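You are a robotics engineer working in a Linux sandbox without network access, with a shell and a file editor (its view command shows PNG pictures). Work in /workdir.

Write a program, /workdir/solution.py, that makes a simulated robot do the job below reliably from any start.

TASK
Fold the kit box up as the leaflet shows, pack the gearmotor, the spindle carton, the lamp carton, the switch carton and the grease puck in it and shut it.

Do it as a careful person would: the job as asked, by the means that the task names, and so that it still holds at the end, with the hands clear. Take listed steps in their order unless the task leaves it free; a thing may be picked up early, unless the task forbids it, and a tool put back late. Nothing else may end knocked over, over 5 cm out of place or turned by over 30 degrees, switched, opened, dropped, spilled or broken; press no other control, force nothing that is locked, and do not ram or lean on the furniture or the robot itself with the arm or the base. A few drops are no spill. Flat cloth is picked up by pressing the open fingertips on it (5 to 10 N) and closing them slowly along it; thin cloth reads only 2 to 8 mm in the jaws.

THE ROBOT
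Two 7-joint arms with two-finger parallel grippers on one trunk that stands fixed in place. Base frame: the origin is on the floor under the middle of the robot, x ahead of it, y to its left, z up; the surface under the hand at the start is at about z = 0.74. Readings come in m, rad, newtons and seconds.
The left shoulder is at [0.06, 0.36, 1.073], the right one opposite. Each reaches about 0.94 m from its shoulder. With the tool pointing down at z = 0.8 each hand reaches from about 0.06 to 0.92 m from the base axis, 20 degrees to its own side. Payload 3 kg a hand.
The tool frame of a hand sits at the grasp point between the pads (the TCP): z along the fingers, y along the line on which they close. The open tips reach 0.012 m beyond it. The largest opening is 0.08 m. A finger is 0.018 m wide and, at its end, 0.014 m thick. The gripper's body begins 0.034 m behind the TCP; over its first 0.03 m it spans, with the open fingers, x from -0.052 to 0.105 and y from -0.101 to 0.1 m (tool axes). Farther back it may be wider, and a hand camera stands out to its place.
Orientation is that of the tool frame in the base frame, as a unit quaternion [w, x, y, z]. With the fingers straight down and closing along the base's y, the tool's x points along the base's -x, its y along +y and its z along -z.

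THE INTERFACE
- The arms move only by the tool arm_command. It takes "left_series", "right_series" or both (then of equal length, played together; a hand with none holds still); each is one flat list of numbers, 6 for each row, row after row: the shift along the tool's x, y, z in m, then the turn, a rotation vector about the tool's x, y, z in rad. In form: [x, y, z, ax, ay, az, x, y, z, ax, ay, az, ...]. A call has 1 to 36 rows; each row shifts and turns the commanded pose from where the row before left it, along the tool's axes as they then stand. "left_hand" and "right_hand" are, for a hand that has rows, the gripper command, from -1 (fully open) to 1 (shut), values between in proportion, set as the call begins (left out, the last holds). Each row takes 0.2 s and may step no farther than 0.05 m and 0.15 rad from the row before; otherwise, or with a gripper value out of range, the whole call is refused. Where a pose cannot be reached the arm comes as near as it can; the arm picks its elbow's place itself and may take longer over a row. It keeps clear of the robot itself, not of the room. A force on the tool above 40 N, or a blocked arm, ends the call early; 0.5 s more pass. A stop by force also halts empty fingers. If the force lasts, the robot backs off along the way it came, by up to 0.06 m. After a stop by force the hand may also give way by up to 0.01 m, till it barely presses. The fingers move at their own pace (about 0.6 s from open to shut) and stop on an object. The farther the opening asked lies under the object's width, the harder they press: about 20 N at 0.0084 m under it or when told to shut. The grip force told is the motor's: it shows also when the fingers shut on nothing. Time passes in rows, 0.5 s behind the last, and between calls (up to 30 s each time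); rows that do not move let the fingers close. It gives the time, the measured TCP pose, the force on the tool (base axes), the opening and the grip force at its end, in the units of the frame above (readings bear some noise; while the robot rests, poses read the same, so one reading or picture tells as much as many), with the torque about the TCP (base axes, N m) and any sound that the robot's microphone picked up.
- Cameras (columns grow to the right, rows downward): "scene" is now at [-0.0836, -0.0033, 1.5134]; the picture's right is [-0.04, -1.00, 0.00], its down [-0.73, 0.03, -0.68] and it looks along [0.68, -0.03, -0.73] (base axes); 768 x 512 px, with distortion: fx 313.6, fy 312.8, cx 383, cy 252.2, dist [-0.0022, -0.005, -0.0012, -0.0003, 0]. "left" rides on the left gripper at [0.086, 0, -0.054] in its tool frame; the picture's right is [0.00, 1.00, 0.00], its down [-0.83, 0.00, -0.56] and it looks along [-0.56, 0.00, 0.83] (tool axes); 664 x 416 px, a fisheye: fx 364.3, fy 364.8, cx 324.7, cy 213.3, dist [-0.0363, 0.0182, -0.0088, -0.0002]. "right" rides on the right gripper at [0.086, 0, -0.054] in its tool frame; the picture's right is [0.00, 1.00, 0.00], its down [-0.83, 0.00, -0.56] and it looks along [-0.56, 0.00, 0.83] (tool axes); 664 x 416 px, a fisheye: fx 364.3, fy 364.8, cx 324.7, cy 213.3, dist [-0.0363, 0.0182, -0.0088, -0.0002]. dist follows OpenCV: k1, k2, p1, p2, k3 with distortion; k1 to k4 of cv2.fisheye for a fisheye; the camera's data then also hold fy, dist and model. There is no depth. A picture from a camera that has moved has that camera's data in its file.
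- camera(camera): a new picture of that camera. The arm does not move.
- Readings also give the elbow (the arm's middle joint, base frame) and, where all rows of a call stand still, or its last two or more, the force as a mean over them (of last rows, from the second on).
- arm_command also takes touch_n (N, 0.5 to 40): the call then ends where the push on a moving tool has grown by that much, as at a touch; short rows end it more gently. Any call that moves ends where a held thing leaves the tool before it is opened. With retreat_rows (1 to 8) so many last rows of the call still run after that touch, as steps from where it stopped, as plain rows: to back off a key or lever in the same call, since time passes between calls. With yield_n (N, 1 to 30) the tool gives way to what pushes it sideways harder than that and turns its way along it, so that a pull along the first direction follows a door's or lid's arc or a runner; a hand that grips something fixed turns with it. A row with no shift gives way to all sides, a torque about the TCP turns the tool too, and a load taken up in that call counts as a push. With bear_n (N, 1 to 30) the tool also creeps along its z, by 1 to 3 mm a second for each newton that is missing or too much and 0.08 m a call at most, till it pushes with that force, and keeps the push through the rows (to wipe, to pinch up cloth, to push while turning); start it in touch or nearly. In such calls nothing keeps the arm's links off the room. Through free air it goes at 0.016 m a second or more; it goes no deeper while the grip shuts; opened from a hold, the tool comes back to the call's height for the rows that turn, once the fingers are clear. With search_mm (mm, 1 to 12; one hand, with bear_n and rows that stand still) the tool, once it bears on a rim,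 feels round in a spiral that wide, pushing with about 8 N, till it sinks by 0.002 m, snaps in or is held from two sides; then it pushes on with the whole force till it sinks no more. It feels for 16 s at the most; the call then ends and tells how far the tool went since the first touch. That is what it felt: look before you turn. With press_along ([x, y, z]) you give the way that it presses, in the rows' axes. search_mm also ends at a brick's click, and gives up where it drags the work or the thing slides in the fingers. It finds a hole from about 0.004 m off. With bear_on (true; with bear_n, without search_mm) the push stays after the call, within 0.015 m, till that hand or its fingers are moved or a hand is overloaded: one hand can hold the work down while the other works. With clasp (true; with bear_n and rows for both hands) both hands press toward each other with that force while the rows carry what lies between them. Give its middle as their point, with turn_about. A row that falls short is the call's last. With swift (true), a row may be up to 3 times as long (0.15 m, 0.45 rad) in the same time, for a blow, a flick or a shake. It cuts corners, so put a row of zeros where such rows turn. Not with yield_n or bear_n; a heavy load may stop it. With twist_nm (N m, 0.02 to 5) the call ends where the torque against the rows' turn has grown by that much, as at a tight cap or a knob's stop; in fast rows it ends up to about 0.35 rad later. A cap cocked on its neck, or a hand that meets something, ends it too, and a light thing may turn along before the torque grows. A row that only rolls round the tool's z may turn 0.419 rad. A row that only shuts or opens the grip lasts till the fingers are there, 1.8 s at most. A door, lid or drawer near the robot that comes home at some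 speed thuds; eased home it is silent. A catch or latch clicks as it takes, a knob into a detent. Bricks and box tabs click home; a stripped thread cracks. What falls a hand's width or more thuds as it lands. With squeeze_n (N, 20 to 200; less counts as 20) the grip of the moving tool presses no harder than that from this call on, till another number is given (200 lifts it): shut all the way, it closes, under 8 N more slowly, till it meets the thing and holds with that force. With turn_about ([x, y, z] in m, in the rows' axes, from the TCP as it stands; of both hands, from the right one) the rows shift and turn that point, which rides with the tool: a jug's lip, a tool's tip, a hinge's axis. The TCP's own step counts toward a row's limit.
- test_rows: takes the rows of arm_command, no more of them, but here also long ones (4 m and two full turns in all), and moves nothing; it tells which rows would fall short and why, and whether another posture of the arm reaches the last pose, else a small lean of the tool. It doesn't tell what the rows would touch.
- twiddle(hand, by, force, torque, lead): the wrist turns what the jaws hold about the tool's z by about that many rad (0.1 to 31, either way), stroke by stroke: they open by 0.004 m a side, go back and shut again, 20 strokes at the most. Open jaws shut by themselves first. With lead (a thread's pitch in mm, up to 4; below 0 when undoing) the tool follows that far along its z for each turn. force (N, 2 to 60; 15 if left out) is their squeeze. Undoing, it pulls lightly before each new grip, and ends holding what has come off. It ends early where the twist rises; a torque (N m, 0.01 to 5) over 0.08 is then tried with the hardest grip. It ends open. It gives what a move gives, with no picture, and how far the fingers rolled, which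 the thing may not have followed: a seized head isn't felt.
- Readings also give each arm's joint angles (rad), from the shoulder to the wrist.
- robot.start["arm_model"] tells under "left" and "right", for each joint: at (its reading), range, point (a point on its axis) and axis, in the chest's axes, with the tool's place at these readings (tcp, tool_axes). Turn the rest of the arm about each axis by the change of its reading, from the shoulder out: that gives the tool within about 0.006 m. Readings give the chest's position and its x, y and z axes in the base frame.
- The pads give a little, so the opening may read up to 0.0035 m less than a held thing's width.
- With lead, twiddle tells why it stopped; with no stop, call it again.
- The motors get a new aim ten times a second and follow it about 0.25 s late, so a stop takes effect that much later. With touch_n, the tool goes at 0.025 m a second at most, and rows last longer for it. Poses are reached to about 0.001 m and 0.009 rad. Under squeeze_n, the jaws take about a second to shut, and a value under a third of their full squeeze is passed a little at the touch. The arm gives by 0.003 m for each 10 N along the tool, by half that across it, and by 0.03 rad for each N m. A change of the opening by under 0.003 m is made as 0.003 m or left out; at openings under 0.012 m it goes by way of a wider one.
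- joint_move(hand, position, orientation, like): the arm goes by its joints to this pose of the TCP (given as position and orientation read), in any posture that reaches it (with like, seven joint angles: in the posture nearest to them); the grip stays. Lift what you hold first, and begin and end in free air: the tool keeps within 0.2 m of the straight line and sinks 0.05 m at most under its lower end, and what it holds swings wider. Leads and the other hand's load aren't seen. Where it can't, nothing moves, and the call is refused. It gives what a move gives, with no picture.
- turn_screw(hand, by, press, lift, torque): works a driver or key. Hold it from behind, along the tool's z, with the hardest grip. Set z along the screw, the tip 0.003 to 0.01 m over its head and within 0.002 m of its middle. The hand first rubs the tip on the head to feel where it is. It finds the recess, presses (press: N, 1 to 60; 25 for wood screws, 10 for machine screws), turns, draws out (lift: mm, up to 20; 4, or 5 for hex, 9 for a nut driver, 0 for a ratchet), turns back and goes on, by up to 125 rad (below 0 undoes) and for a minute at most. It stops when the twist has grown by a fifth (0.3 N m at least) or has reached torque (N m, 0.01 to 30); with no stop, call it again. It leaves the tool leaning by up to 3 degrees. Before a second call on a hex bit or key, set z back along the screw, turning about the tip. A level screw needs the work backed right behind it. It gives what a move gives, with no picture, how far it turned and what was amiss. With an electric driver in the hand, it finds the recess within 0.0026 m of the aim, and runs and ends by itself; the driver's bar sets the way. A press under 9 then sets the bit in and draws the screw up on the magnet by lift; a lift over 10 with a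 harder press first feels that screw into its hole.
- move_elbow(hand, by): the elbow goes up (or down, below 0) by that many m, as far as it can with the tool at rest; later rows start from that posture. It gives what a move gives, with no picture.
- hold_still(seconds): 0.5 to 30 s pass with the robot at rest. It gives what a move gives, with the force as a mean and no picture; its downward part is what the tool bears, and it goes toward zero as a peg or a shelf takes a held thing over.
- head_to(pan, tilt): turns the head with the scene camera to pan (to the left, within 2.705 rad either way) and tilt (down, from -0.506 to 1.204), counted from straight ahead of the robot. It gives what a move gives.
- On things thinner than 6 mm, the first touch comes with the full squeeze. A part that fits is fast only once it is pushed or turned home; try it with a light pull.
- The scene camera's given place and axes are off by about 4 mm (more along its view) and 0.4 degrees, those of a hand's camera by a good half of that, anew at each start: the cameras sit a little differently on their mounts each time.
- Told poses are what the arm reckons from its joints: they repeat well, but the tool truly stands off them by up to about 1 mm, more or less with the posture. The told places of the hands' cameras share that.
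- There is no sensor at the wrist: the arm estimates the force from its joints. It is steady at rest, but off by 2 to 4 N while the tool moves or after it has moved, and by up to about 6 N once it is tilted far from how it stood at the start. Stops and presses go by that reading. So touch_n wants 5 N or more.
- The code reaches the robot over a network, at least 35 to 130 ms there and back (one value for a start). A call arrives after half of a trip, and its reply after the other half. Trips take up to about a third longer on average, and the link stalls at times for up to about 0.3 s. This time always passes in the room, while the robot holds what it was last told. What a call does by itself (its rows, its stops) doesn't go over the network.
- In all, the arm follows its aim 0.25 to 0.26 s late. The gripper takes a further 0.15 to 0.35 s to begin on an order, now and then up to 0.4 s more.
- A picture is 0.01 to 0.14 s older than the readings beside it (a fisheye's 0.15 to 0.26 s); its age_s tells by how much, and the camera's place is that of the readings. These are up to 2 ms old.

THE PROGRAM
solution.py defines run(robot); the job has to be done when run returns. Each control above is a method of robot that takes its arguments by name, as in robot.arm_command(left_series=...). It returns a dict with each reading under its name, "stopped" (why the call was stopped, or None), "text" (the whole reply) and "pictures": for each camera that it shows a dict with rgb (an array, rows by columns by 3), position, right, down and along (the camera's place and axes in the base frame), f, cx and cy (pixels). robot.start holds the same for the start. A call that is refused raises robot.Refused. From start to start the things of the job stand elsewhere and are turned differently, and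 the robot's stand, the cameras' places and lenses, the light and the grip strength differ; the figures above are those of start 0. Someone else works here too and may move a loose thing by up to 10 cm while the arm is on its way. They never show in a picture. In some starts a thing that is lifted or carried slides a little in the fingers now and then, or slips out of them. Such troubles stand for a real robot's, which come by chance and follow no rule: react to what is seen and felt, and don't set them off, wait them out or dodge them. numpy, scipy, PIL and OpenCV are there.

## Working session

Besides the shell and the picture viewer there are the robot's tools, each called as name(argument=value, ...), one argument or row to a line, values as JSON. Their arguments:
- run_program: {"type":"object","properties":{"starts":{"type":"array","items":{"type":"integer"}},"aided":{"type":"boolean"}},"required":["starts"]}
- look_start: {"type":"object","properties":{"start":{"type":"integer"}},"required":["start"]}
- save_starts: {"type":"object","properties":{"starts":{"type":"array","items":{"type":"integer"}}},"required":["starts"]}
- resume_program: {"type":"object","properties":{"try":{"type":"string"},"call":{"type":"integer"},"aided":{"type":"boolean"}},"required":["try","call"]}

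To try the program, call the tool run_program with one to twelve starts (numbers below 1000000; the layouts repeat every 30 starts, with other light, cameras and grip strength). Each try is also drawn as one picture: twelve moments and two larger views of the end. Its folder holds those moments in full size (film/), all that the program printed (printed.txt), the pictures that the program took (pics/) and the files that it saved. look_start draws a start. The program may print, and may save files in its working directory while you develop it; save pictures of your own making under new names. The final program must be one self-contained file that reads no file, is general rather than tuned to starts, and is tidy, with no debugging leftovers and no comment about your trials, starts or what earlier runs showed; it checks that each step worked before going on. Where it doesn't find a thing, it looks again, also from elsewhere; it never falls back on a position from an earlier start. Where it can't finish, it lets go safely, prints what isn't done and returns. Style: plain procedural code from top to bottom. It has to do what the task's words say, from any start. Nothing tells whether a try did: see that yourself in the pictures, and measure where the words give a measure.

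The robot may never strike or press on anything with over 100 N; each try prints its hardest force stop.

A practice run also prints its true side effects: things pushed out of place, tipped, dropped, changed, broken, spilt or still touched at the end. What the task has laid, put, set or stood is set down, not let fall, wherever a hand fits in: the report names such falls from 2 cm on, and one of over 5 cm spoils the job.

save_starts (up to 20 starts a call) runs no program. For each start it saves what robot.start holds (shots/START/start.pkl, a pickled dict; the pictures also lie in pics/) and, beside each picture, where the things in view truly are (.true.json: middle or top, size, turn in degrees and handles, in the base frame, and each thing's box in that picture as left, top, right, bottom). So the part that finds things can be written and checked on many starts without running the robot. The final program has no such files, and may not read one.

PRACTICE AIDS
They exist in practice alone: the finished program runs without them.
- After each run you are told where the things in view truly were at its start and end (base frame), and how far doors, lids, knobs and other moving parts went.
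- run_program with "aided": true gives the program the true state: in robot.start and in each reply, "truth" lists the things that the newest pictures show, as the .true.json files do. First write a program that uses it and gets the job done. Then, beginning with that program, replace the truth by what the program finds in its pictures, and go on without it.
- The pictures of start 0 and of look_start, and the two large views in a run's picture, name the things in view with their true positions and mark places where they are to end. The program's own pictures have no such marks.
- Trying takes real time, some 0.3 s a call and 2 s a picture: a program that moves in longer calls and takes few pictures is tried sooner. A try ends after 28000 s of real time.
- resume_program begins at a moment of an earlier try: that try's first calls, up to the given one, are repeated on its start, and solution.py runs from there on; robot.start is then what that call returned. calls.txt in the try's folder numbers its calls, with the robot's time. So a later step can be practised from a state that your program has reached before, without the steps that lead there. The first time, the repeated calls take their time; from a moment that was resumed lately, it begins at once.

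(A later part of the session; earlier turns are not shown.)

```bash
cd /workdir; ls; wc -l lib.py steps.py
```

```text
blank.py
cam.py
e1.py
e2.py
e3.py
e4.py
e5.py
e6.py
fake.py
fit_el.py
geo.py
kin.py
last.sh
lg.sh
lib.py
m.py
mk.sh
mont.py
o1.py
o2.py
opt.py
pics
runs
shots
solution.py
start0
steps.py
steps_053.py
t1.py
t2.py
tab.py
v
  128 lib.py
  219 steps.py
  347 total
```

```bash
cd /workdir; cat lib.py; cat steps.py
```

```text
import numpy as np, pickle, json
from scipy.spatial.transform import Rotation as Rot
from PIL import Image
np.set_printoptions(precision=4,suppress=True,linewidth=200)
S={}
HANDS=('left','right')
LOG=open('log.txt','w')
JL=open('joints.txt','w')
def log(*a):
    print(*a,file=LOG,flush=True)
def Rx(a): return Rot.from_euler('x',a,degrees=True).as_matrix()
def Ry(a): return Rot.from_euler('y',a,degrees=True).as_matrix()
def Rz(a): return Rot.from_euler('z',a,degrees=True).as_matrix()
DOWN=np.diag([-1.,1,-1])
def sin(a): return np.sin(np.radians(a))
def cos(a): return np.cos(np.radians(a))
def meas(h):
    r=S['r']; q=r[h+'_orientation']
    return np.array(r[h+'_position'],float), Rot.from_quat([q[1],q[2],q[3],q[0]]).as_matrix()
def init(robot):
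    S['robot']=robot; S['r']=robot.start; S['cmd']={h:meas(h) for h in HANDS}
    S['T']={}; S['chg']=0.8; S['n']=0; truth(robot.start)
    S['B']=(np.zeros(3),np.eye(3))
def truth(r):
    for t in r.get('truth') or []: S['T'][t['name']]=t
def setbox(x,y,yaw):
    flip=cos(yaw)<0
    S['B']=(np.array([x,y,0.74]),Rz(yaw)@np.diag([-1. if flip else 1,1,1])); S['flip']=flip
    S['F'],S['L']=('left','right') if flip else ('right','left')
def boxframe():
    b=S['T']['kit box']; setbox(b['centre'][0],b['centre'][1],b['yaw']); log('boxframe',b['centre'],b['yaw'])
def W(p,R=None):
    o,B=S['B']; P=o+B@(np.array(p,float)/1000)
    return P if R is None else (P,B@R@np.diag([1,np.linalg.det(B),1]))
def toB(P):
    o,B=S['B']; return B.T@(np.array(P)-o)*1000
def ori(yaw,lx=0,ly=0): return Ry(lx)@Rx(-ly)@Rz(yaw)@DOWN
def yaw_of(h,R):
    y=R[:,1]; a=np.degrees(np.arctan2(-y[0],y[1]))
    return (a+120)%360-120 if h=='right' else (a+240)%360-240
def via(h,a,b):
    ya,yb=yaw_of(h,a[1]),yaw_of(h,b[1])
    return ((a[0]+b[0])/2,Rz((ya+yb)/2)@DOWN) if abs(ya-yb)>100 else blend(a,b,0.5)
def travel(zs=110,**k):
    goal={h:k.pop(h) for h in HANDS if h in k}; ways={}
    for h,b in goal.items():
        a=S['cmd'][h]; z=0.74+zs/1000
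        a1=(np.r_[a[0][:2],max(a[0][2],z)],a[1]); b1=(np.r_[b[0][:2],max(b[0][2],z)],b[1])
        m=via(h,a1,b1); m=(m[0]+[0,(0.06 if h=='left' else -0.06)*(len(goal)>1),0],m[1])
        ways[h]=[a1,m,b1,b]
    return move(**ways,**k)
def blend(a,b,t):
    rv=Rot.from_matrix(a[1].T@b[1]).as_rotvec()
    return (a[0]+(b[0]-a[0])*t,a[1]@Rot.from_rotvec(rv*t).as_matrix())
def nsteps(a,b,step,rstep):
    return int(max(1,np.ceil(np.linalg.norm(b[0]-a[0])/step-1e-6),np.ceil(Rot.from_matrix(a[1].T@b[1]).magnitude()/rstep-1e-6)))
def plan(start,ways,step,rstep):
    n=max(len(w) for w in ways.values()); a=dict(start); P={h:[] for h in ways}
    for i in range(n):
        b={h:w[min(i,len(w)-1)] for h,w in ways.items()}
        k=max(nsteps(a[h],b[h],step,rstep) for h in ways)
        for h in ways: P[h]+=[blend(a[h],b[h],(j+1)/k) for j in range(k)]
        a=b
    return P
def rows(a,path):
    out=[]
    for b in path:
        out+=list(a[1].T@(b[0]-a[0]))+list(Rot.from_matrix(a[1].T@b[1]).as_rotvec()); a=b
    return [float(x) for x in out]
def report(tag,hs):
    r=S['r']; print(json.dumps([S['n'],tag,r['left_joint angles'],r['right_joint angles'],'other arm' in r['text'],r['left_width'],r['right_width']],default=lambda a:a.tolist()),file=JL,flush=True)
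    s=f"[{S['n']}] {tag} t={r['time']:.1f}"
    for h in hs:
        p,R=meas(h); c=S['cmd'][h]
        s+=f" {h[0]}: p={np.round(toB(p),1)} e={np.round(S['B'][1].T@(p-c[0])*1e3,1)} a={np.degrees(Rot.from_matrix(R@c[1].T).magnitude()):.1f} F={np.round(S['B'][1].T@np.array(r[h+'_ft_force'])).astype(int)} w={r[h+'_width']*1e3:.1f}"
    if r['stopped']: s+=' STOP '+str(r['stopped'])[:90]
    extra=[l for l in r['text'].split('\n') if not l.startswith(('time','left_','right_','chest','head','left joints','right joints','truth','pictures','stop'))]
    log(s,' '.join(extra)[:300])
def move(left=None,right=None,step=0.04,rstep=0.13,tag='',retry=3,**k):
    import re
    S['tag']=tag or S.get('tag','')
    ways={h:(w if isinstance(w,list) else [w]) for h,w in (('left',left),('right',right)) if w is not None}
    P=plan(S['cmd'],ways,step,rstep)
    while len(next(iter(P.values()))):
        old=dict(S['cmd'])
        S['r']=S['robot'].arm_command(**{h+'_series':rows(S['cmd'][h],P[h][:36]) for h in P},**k); S['n']+=1; truth(S['r'])
        for h in P: S['cmd'][h]=P[h][:36][-1]
        report(tag,P)
        if S['r']['stopped']:
            for h in HANDS: S['cmd'][h]=meas(h)
            if retry==0 or 'touch_n' in k or 'left the tool' in S['r']['stopped']: break
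            retry-=1
            m=re.search(r'row (\d+)',S['r']['stopped']); i=max(0,int(m.group(1))-3) if m else 0
            ways={h:(P[h][i:] if h in P else [old[h]]) for h in HANDS}
            P=plan(S['cmd'],ways,min(step,0.01),rstep); continue
        if 'bear_n' in k or 'yield_n' in k:
            for h in P: S['cmd'][h]=meas(h)
        if 'out of reach' in S['r']['text']:
            log('SHORT')
            for h in P: S['cmd'][h]=meas(h)
            break
        P={h:P[h][36:] for h in P}
    return S['r']
def test(left=None,right=None,step=0.01,rstep=0.13):
    ways={h:(w if isinstance(w,list) else [w]) for h,w in (('left',left),('right',right)) if w is not None}
    P=plan(S['cmd'],ways,step,rstep)
    r=S['robot'].test_rows(**{h+'_series':rows(S['cmd'][h],P[h]) for h in P}); S['n']+=1
    return r,P
def pic(c,name=None):
    r=S['robot'].camera(camera=c); S['n']+=1; truth(r); p=r['pictures'][c]
    name=name or f"p{S['n']}"
    if not S.get('dry'):
        Image.fromarray(p['rgb']).save(name+'.png')
        json.dump({k:(v.tolist() if hasattr(v,'tolist') else v) for k,v in p.items() if k!='rgb'},open(name+'.json','w'))
    tr=r.get('truth') or []; last=S.setdefault('last',{})
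    log(f"[{S['n']}] pic {c}:",', '.join(f"{short(t['name'])}={t['now']:.0f}" for t in tr if 'now' in t and abs(t['now']-last.get(t['name'],0))>=S.get('chg',0)),*[f"box {np.round(toB(t['centre']),1)} yaw {t['yaw']} tilt {t['tilt']}" for t in tr if t['name']=='kit box'])
    last.update({t['name']:t['now'] for t in tr if 'now' in t and abs(t['now']-last.get(t['name'],0))>=S.get('chg',0)})
    return p
def short(n): return ''.join(w[0] for w in n.split()[2:]).upper()
def still(h,n=1,tag='still',**k):
    return move(**{h:[S['cmd'][h]]*n},tag=tag,**k)
def lookat(cam,target):
    cam=W(cam); al=W(target)-cam; al/=np.linalg.norm(al)
    right=-np.cross(al,(0,0,1)); right/=np.linalg.norm(right); down=np.cross(al,right)
    C=np.array([[0,1,0],[-0.8258,0,-0.564],[-0.564,0,0.8258]]).T
    R=np.array([right,down,al]).T@C.T
    u,_,v=np.linalg.svd(R);R=u@v
    return cam-R@np.array([0.086,0,-0.054]),R
UP=np.array([0,0,1.])
def grip(w): return 1-w/40
def vec(d): return np.array([cos(d),sin(d),0])
def corner(R,d,w=0):
    """the part of the fingertips (tool mm) that lies farthest along d (box axes)"""
    V=np.array([[x,y*(w/2+13.5),12] for x in (-9,9) for y in (-1,1)]); s=V@(R.T@d)
    return V[s>s.max()-0.3].mean(0)
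def at(point,R,local): return W(np.array(point,float)-R@local,R)
def where(h,local):
    p,R=meas(h); return toB(p+R@(local*[1,np.linalg.det(S['B'][1]),1])/1000)
def holder(x,y,R,w=0):
    c=corner(R,-UP,w)
    return dict(pose=lambda z,s=0:at(np.array([x,y,3.+z])+s,R,c),c=c,w=w)
def fold(p,h,H,d,hinge,L,across,R,to,R2=None,w=0,lift=45,depth=10,press=3,dwell=0,radial=6,hold=11,stay=False,zs=100):
    """edge lift and push over; d: outward direction"""
    u=vec(d); v=np.array([0,across,0]) if abs(u[0])>.5 else np.array([across,0,0]); R2=R if R2 is None else R2
    c=corner(R,-UP-0.3*u,w); e=hinge+L
    if w: c[1]=np.sign(-(R.T@u)[1])*(w/2+13.5)
    P=lambda o,z,R=R:at(u*o+v+UP*z,R,c)
    travel(zs,**{p:P(e+4,8),h:H['pose'](6),p+'_hand':grip(w),h+'_hand':grip(H['w'])},tag='to edge')
    move(**{p:P(e+4,-2.5),h:H['pose'](-hold)},step=0.003,tag='hold')
    h0=where(h,H['c']); z0=where(p,c)[2]; zc=z0-1.5
    move(**{p:P(e-radial*.9,zc)},step=0.003,tag='catch')
    zc-=max(0,where(p,c)[2]-z0-0.4)
    move(**{p:P(e-radial*2,zc)},step=0.003,tag='catch')
    q=where(p,c); o=q@u; sh=(where(h,H['c'])-h0)@u; dz=zc-q[2]; log('edge',round(o-e,1),'holder',round(sh,1),'z0',round(z0,1),'z',round(q[2],1),'dz',round(dz,1))
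    bite=o-(e-radial*2); hz=o-L
    def T(th):
        t=np.interp(th,[0,10],[0,2.6*48/L])
        return P(hz+(L-bite)*cos(th)-t*sin(th)-sh*(1-cos(th)),q[2]+dz*cos(th)+(L-bite*.8)*sin(th)+t*cos(th))
    rest=0.54*lift-3
    if S.get('dbg'):
        last=0
        for a in S['dbg']: move(**{p:[T(b) for b in np.linspace(last,a,4)[1:]]},step=0.004,tag=f'T{a}'); pic(p); last=a
        raise SystemExit
    move(**{p:[T(a) for a in np.linspace(0,lift,9)]},step=0.004,tag='lift')
    pic(p)
    hz-=sh
    back=[T(a) for a in np.linspace(lift,rest,4)[1:]]+[P(hz+L*cos(rest)+6,L*sin(rest)+1),P(hz+L*cos(rest)+6,max(2,L*sin(rest)-depth),R2)]
    move(**{p:back},step=0.006,tag='ease'); pic(p)
    tau=np.degrees(np.arcsin(-R2[:,2]@u))
    def U(th,lead=None):
        n=-u*sin(th)+UP*cos(th); ev=u*cos(th)+UP*sin(th)
        t=np.interp(th,[rest,rest+15,110,150],[0,2.5,3,2]) if lead is None else lead
        r=L-np.interp(th,[rest-1,rest+3,60,90],[0,press,press,0])*(lead is None)
        q=u*hz+v+UP*1.5+(t-1.5)*n+(r*ev-depth*(u*sin(tau)+UP*cos(tau)) if th<90-tau else (r-depth)*ev)
        q[2]=max(q[2],2)
        return at(q,Rot.from_rotvec(np.cross(u,UP)*np.radians(np.interp(th,[140,175],[0,tau-4]))).as_matrix()@R2,c)
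    move(**{p:[U(a) for a in list(np.arange(rest,to,5))+[to]]},step=0.005,tag='over')
    pic(p)
    if dwell: S['robot'].hold_still(seconds=dwell); S['n']+=1; pic(p)
    if stay: return U
    rest=0.54*to-6
    move(**{p:[U(a,-1) for a in np.arange(to-10,rest-8,-10)]+[P(hz+L*cos(rest)+16,L*sin(rest)+3,R2)]},step=0.01,tag='back')
    move(**{h:[H['pose'](4),H['pose'](20)]},step=0.01,tag='let go'); pic(p)
def sides():
    F,L=S['F'],S['L']
    fold(F,L,holder(-59,15,ori(-30,-18,9)),0,96.5,48,-15,ori(0,-3,-15),160,ori(20,14,-15),dwell=3); boxframe()
    fold(L,F,holder(52,-18,ori(180,17,-15)),180,96.5,48,18,ori(0,3,13),160,ori(0,-14,13),dwell=3); boxframe()
def ear(p,sx,sy,to=165):
    def A(f,up=0):
        lean=np.interp(f,[30,90,130],[10,4,0]); z=np.interp(f,[30,80],[12,27]); r=np.interp(f,[0,90,160],[36,38,32]); side=np.interp(f,[60,150],[82,72])
        R=ori(0,sx*lean,sy*np.interp(f,[0,60,130],[10,10,4]))
        e=np.array([-sx*sin(f),sy*cos(f),0]); n=np.array([-sx*cos(f),-sy*sin(f),0])
        c=np.array([0,0,12.]); reach=(R@(corner(R,n)-c))@n
        return at(np.array([sx*(96.5+z*cos(side)/sin(side)),sy*98.2,z+up])+r*e-(reach+0.5)*n,R,c)
    travel(90,**{p:A(-35),p+'_hand':1},tag='to ear')
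    move(**{p:[A(f) for f in range(-15,46,15)]},step=0.008,tag='sweep'); pic(p)
    move(**{p:[A(f) for f in list(range(60,to,15))+[to]]},step=0.008,tag='sweep'); pic(p)
    move(**{p:[A(f) for f in (150,130,110,90,70)]+[A(70,50)]},step=0.015,tag='off'); pic(p)
def nudge(p,sx):
    R=ori(0); c=corner(R,np.array([-sx,0,-1.]))
    P=lambda x,z:at([sx*x,-70,z],R,c)
    travel(70,**{p:P(122,38)},tag='to side')
    move(**{p:[P(96,38),P(104,38),P(112,38),P(115,70)]},step=0.004,tag='nudge'); pic(p)
def ears():
    F,L=S['F'],S['L']
    for p,h,sy,H in ((L,F,1,holder(0,-150,ori(0),80)),(F,L,-1,holder(0,160,ori(0),80))):
        travel(90,**{h:H['pose'](6),p:W([0,sy*190,100],ori(0)),h+'_hand':-1},tag='to hold')
        move(**{h:H['pose'](-9)},step=0.004,tag='hold')
        for sx in (1,-1):
            ear(p,sx,sy)
            if sy<0: nudge(p,sx)
        move(**{h:[H['pose'](4),H['pose'](20)]},step=0.01,tag='let go'); pic('scene'); boxframe()

def front(w=20):
    F,L=S['F'],S['L']; H=holder(0,15,ori(0,0,10)); Lc=102.2
    def P(y,z,R,sx=1,up=0):
        c=corner(R,np.array([sx,1,-1.]),w)-[0,0,up]
        return at([sx*(w/2+13.5),y,z],R,c)
    R0=ori(92,12,2); e=-203.7; c=corner(R0,np.array([1,1,-1.]),w)
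    travel(100,**{F:P(e-4,8,R0),L:H['pose'](6),F+'_hand':grip(w),L+'_hand':1},tag='to edge')
    move(**{F:P(e-4,-2.5,R0),L:H['pose'](-11)},step=0.003,tag='hold')
    h0=where(L,H['c']); z0=where(F,c)[2]
    move(**{F:[P(e+7,z0-2,R0)]},step=0.003,tag='catch')
    q=where(F,c); hy=q[1]+Lc; log('edge',q[1]-e,'z',q[2],'holder',where(L,H['c'])[1]-h0[1])
    def C(th,I): return hy-(Lc-I)*cos(th),1+(Lc-I)*sin(th)
    move(**{F:[P(*C(a,4.5),ori(np.interp(a,[0,6],[92,100]),np.interp(a,[2,13],[12,-20]),2)) for a in np.linspace(0,13,7)]},step=0.004,tag='lift'); pic(F)
    R1=ori(84,-20,0)
    move(**{F:[P(*C(13,4.5),R1,-1,16)]},step=0.004,rstep=0.05,tag='walk'); pic(F)
    for A in ((15,20,25,30),(35,40,45,50,55,60,65)):
        move(**{F:[P(*C(a,np.interp(a,[13,30],[5,8])),ori(np.interp(a,[13,40],[84,88]),np.interp(a,[13,40],[-20,-8]),np.interp(a,[15,35],[0,-20])),-1,16) for a in A]},step=0.006,tag='raise'); pic(F)
    R2=ori(88,-8,-20)
    move(**{F:[P(*C(a,2),R2,-1,16) for a in (55,45,35,26)]+[P(*C(24,-14),R2,-1,16)]},step=0.01,tag='back')
    move(**{L:[H['pose'](4),H['pose'](20)]},step=0.01,tag='let go'); pic(F); boxframe()
def roll(w=44):
    F,L=S['F'],S['L']
    H=holder(0,165,ori(0),80)
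    def A(q,n,lean):
        R=ori(0,0,-lean); V=np.array([[0,w/2,12],[0,w/2+13.5,12]]); s=V@(R.T@n); c=V.mean(0)
        return at(q-(s.max()-s.mean())*n,R,c)
    def U(th):
        e=np.array([0,-cos(th),sin(th)]); n=np.array([0,sin(th),cos(th)]); R=ori(0,0,-15)
        q=np.array([0,-101.5,1.5])+1.5*n+(102*e-10*np.array([0,-sin(15),cos(15)]) if th<75 else 92*e)
        return at(q,R,np.array([0,w/2+13.5,12]))
    def V(ps):
        e=np.array([0,sin(ps),cos(ps)]); n=np.array([0,cos(ps),-sin(ps)])
        q=np.array([0,-101.5+6.9*sin(ps/2),49.6+6.9*cos(ps/2)])+np.interp(ps,[0,50,100],[38,33,27])*e+2*n
        return A(q,n,np.interp(ps,[70,125],[15,6]))
    travel(110,**{L:H['pose'](6),F:U(18),L+'_hand':-1,F+'_hand':grip(w)},tag='to roll')
    move(**{L:H['pose'](-9)},step=0.004,tag='hold')
    move(**{F:[U(a) for a in range(25,91,5)]},step=0.01,tag='up'); pic(F)
    for a,b in ((10,41),(50,71),(80,101),(110,121)):
        move(**{F:[V(p) for p in range(a,b,10)]},step=0.006,tag='roll'); pic(F)
    pinch()
def pinch():
    F,L=S['F'],S['L']; D=W([0,-97.5,21],ori(0)); H=holder(0,165,ori(0),80)
    move(**{L:H['pose'](-9)},step=0.004,tag='hold')
    move(**{F:W([0,-98,21],ori(0))},step=0.005,tag='down'); pic(F)
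    move(**{F:W([0,-92,21],ori(0)),F+'_hand':grip(26)},tag='narrow'); pic(F)
    move(**{F:W([0,-96,21],ori(0)),L:H['pose'](4)},tag='free')
    move(**{F:D,F+'_hand':1},tag='pinch'); pic(F); log(S['r']['text'][-200:])
    move(**{F:[D]*3+[W([0,-98,90],ori(0))],F+'_hand':grip(30)},step=0.02,tag='open'); pic(F)
    move(**{L:H['pose'](80)},step=0.02,tag='let go'); pic(F); pic(L); pic('scene')

TRAY={'S+':90,'S-':90,'F+':90,'F-':90,'B+':90,'B-':90,'front':90,'top':90,'inner':90}
def wings(y=255):
    F,L=S['F'],S['L']; S['card']=dict(TRAY)
    fold(L,F,holder(-62,y-20,ori(30,-18,-12)),0,92,40,y+20,ori(0,-3,15),180,ori(-20,14,17),dwell=2); boxframe(); S['card']['W+']=97
    fold(F,L,holder(44,y+22,ori(180,17,16)),180,92,40,y-22,ori(0,3,-13),180,ori(0,-14,-16),dwell=2); boxframe(); S['card']['W-']=97
def flap():
    F,L=S['F'],S['L']
    fold(L,F,holder(0,212,ori(90,0,-5)),90,342.5,40,0,ori(-90,12,-3),125,ori(-90,8,14)); boxframe()
def chain(bw,lh,s,t=0):
    """(y,z) of the point s along the lid and t outside its middle plane"""
    a=bw+lh
    return np.array([0,101.5+48*cos(bw)+s*cos(a)+t*sin(a),1.5+48*sin(bw)+s*sin(a)-t*cos(a)])
def behind(a,s,R,c,gap=0):
    lean=np.degrees(np.arcsin(-R[1,2])); bw=min(90,a-np.interp(a,[0,30,100],[0,10,15]))
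    if a<90-lean: return at(chain(bw,a-bw,194+gap*cos(a+lean),1+gap)+R[:,2]*12,R,c)
    return at(chain(bw,a-bw,s,1.5+gap),R,c)
def lift_lid():
    F,L=S['F'],S['L']; H=holder(0,-45,ori(90,0,4)); S['card']=dict(TRAY)
    def G(a,up=0):
        f=np.interp(a,[0,30],[70,62]); R=ori(0,0,90-a-f); lh=min(a*.4,12)
        return W(chain(a-lh,lh,193)+(27+up)*np.array([0,cos(a+f),sin(a+f)]),R)
    travel(110,**{L:G(0,30),F:H['pose'](6),L+'_hand':grip(36),F+'_hand':1},tag='to flap')
    move(**{L:G(0),F:H['pose'](-6)},step=0.005,tag='hold')
    move(**{L:G(0),L+'_hand':1},tag='grip'); pic(L)
    move(**{L:[G(a) for a in range(5,61,5)]},step=0.02,tag='raise'); pic(L)
    move(**{L:[G(a) for a in (50,40,30,20,14)]},step=0.02,tag='ease')
    move(**{L:[G(14)]*3+[G(14,45)],L+'_hand':grip(44)},step=0.02,tag='free'); pic(L)
    B=lambda a,s,lean,gap=0:behind(a,s,ori(90,0,lean),np.array([9,0,12.]),gap)
    a=B(7.5,183,45); out=W([0,55,0])-W([0,0,0])
    travel(130,**{L:(a[0]+out,a[1]),L+'_hand':1},tag='to lid'); pic(L)
    move(**{L:[B(*k) for k in ((7.5,183,45),(12,183,55),(20,181,70),(30,175,80),(40,165,84),(50,150,86),(60,130,86))]},step=0.015,tag='up'); pic(L); pic('scene')
    move(**{L:[B(*k) for k in ((66,112,86),(72,90,86),(80,72,82),(90,65,74),(100,65,66))]},step=0.01,tag='up'); pic(L); pic(F); pic('scene')
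    move(**{L:[B(*k) for k in ((90,65,74),(80,72,82),(72,90,86),(60,130,86),(50,150,86),(40,165,84),(35,175,80),(35,215,80,15))]},step=0.025,tag='ease'); pic(L)
    move(**{F:H['pose'](80)},step=0.02,tag='let go'); pic('scene'); boxframe()
PLACES={'gearmotor':(50,17,-37,46,-90),'spindle carton':(54,24,39,53,90),'lamp carton':(32,22,49,-42,90),'switch carton':(34,17,-51,-40,0),'grease puck':(42,20,4,-36,0)}
def park(h): return (np.array([0.52,0.40 if h=='left' else -0.40,1.04]),DOWN)
def pack():
    S['card']={**TRAY,'back':30,'lid':2,'W+':98,'W-':98,'flap':63}
    travel(210,left=park('left'),right=park('right'),tag='to park'); pic('scene')
    for name,(w,z,x,y,yaw) in PLACES.items():
      for attempt in range(3):
        for k in range(3):
            t=S['T'][name]; p=np.array(t['centre']); h='left' if p[1]>0 else 'right'; zs=210 if h==S['L'] else 110
            m=-45 if h=='left' else 45; a=(t['yaw']+90-m)%180-90+m if name!='grease puck' else 0
            if name=='spindle carton': a=(a+45)%90-45
            R=Rz(a)@DOWN; G=(np.r_[p[:2],0.74+z/1000],R); log(t)
            travel(zs if k==0 else 110,**{h:(G[0]+[0,0,0.09],R),h+'_hand':grip(min(80,w+22))},tag='to item'); pic(h)
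            if np.linalg.norm(np.array(S['T'][name]['centre'])-p)<0.002: break
        move(**{h:G},step=0.02,tag='down')
        move(**{h:G,h+'_hand':grip(w-3) if 'carton' in name else 1},tag='grip'); log('force',S['r'][h+'_gripper_force'])
        P=lambda up:W([x,y,z+3+up],ori(yaw))
        if travel(zs,**{h:P(50)},tag='to box')['stopped']: pic('scene'); pic(h); continue
        move(**{h:P(0.5)},step=0.008,tag='put')
        move(**{h:P(0.5),h+'_hand':grip(w+8)},tag='open')
        move(**{h:P(70)},step=0.02,tag='up'); pic(h)
        if name in('gearmotor','switch carton','grease puck'): travel(210,**{h:park(h)},tag='to park')
        break
    pic('scene'); boxframe()

def shut():
    F,L=S['F'],S['L']; S['card']=dict(TRAY)
    RF=ori(90,0,-8); RS=ori(90,0,-22); cf=np.array([-9,0,12.])
    B=lambda a,s,lean,gap=0:behind(a,s,ori(90,0,lean),np.array([9,0,12.]),gap)
    def A(al,yaw=0,y=104,lean=30,up=0):
        yf=y-80*cos(lean); z=49.5+1.5/cos(al)+(101.5-yf)*sin(al)/cos(al)+up
        return at([0,yf+40*cos(lean),z-40*sin(lean)],ori(yaw,0,lean),np.array([0,0,12.]))
    def T(a,f,r=26):
        return at(chain(90,a-90,193)+r*np.array([0,cos(a+f),sin(a+f)])+1.5*np.array([0,sin(a+f),-cos(a+f)]),RF,cf)
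    a=B(14,183,58); out=W([0,55,0])-W([0,0,0])
    travel(210,**{L:(a[0]+out,a[1]),L+'_hand':1,F:at([0,-112,24],RS,cf),F+'_hand':-1},tag='to lid')
    move(**{F:at([0,-103,24],RS,cf)},step=0.005,tag='stop')
    move(**{L:[B(*k) for k in ((14,183,58),(20,181,70),(30,175,80),(40,165,84),(50,150,86),(60,130,86),(66,112,86),(72,90,86),(80,72,82),(90,65,74),(100,65,66))]},step=0.015,tag='up'); pic(L)
    move(**{L:[B(a,np.interp(a,[100,135],[65,56]),np.interp(a,[100,135],[66,34])) for a in range(105,136,5)]+[A(38,y,106) for y in (90,45,0)]},step=0.008,tag='over'); pic(F)
    move(**{L:A(38,0,106),L+'_hand':-1},tag='open'); pic(F)
    move(**{F:[at([0,-170,30],RS,cf),at([0,-170,105],RF,cf)]},step=0.02,tag='aside'); pic(F)
    move(**{L:[A(28,0,107),A(24,0,106),A(20)]},step=0.006,tag='lower'); pic(F); pic('scene')
    move(**{F:[T(160,f) for f in range(35,106,10)]},step=0.008,tag='tuck'); pic(F)
    move(**{L:[A(15),A(12),A(9)],F:[T(165,109),T(168,110),T(171,106)]},step=0.004,tag='enter'); pic(F)
    move(**{L:[A(7),A(3)],F:[at([0,-100,56],RF,cf),at([0,-115,70],RF,cf)]},step=0.004,tag='in'); pic(F); pic('scene')
    move(**{L:[A(3,0,108,up=4),A(3,0,110,up=70),A(3,0,160,up=130)]},step=0.015,tag='off'); pic(F); pic('scene')
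    R=ori(90,0,-5); c=corner(R,-UP,80)
    move(**{F:[at([0,-75,85],R,c),at([0,-75,60],R,c),at([0,-75,48],R,c)]},step=0.005,tag='press'); pic(F)
    move(**{F:[at([0,-75,60],R,c),at([0,-75,160],R,c)]},step=0.02,tag='off'); pic(F); pic('scene')
    S['robot'].hold_still(seconds=20); pic(F); pic('scene')
```

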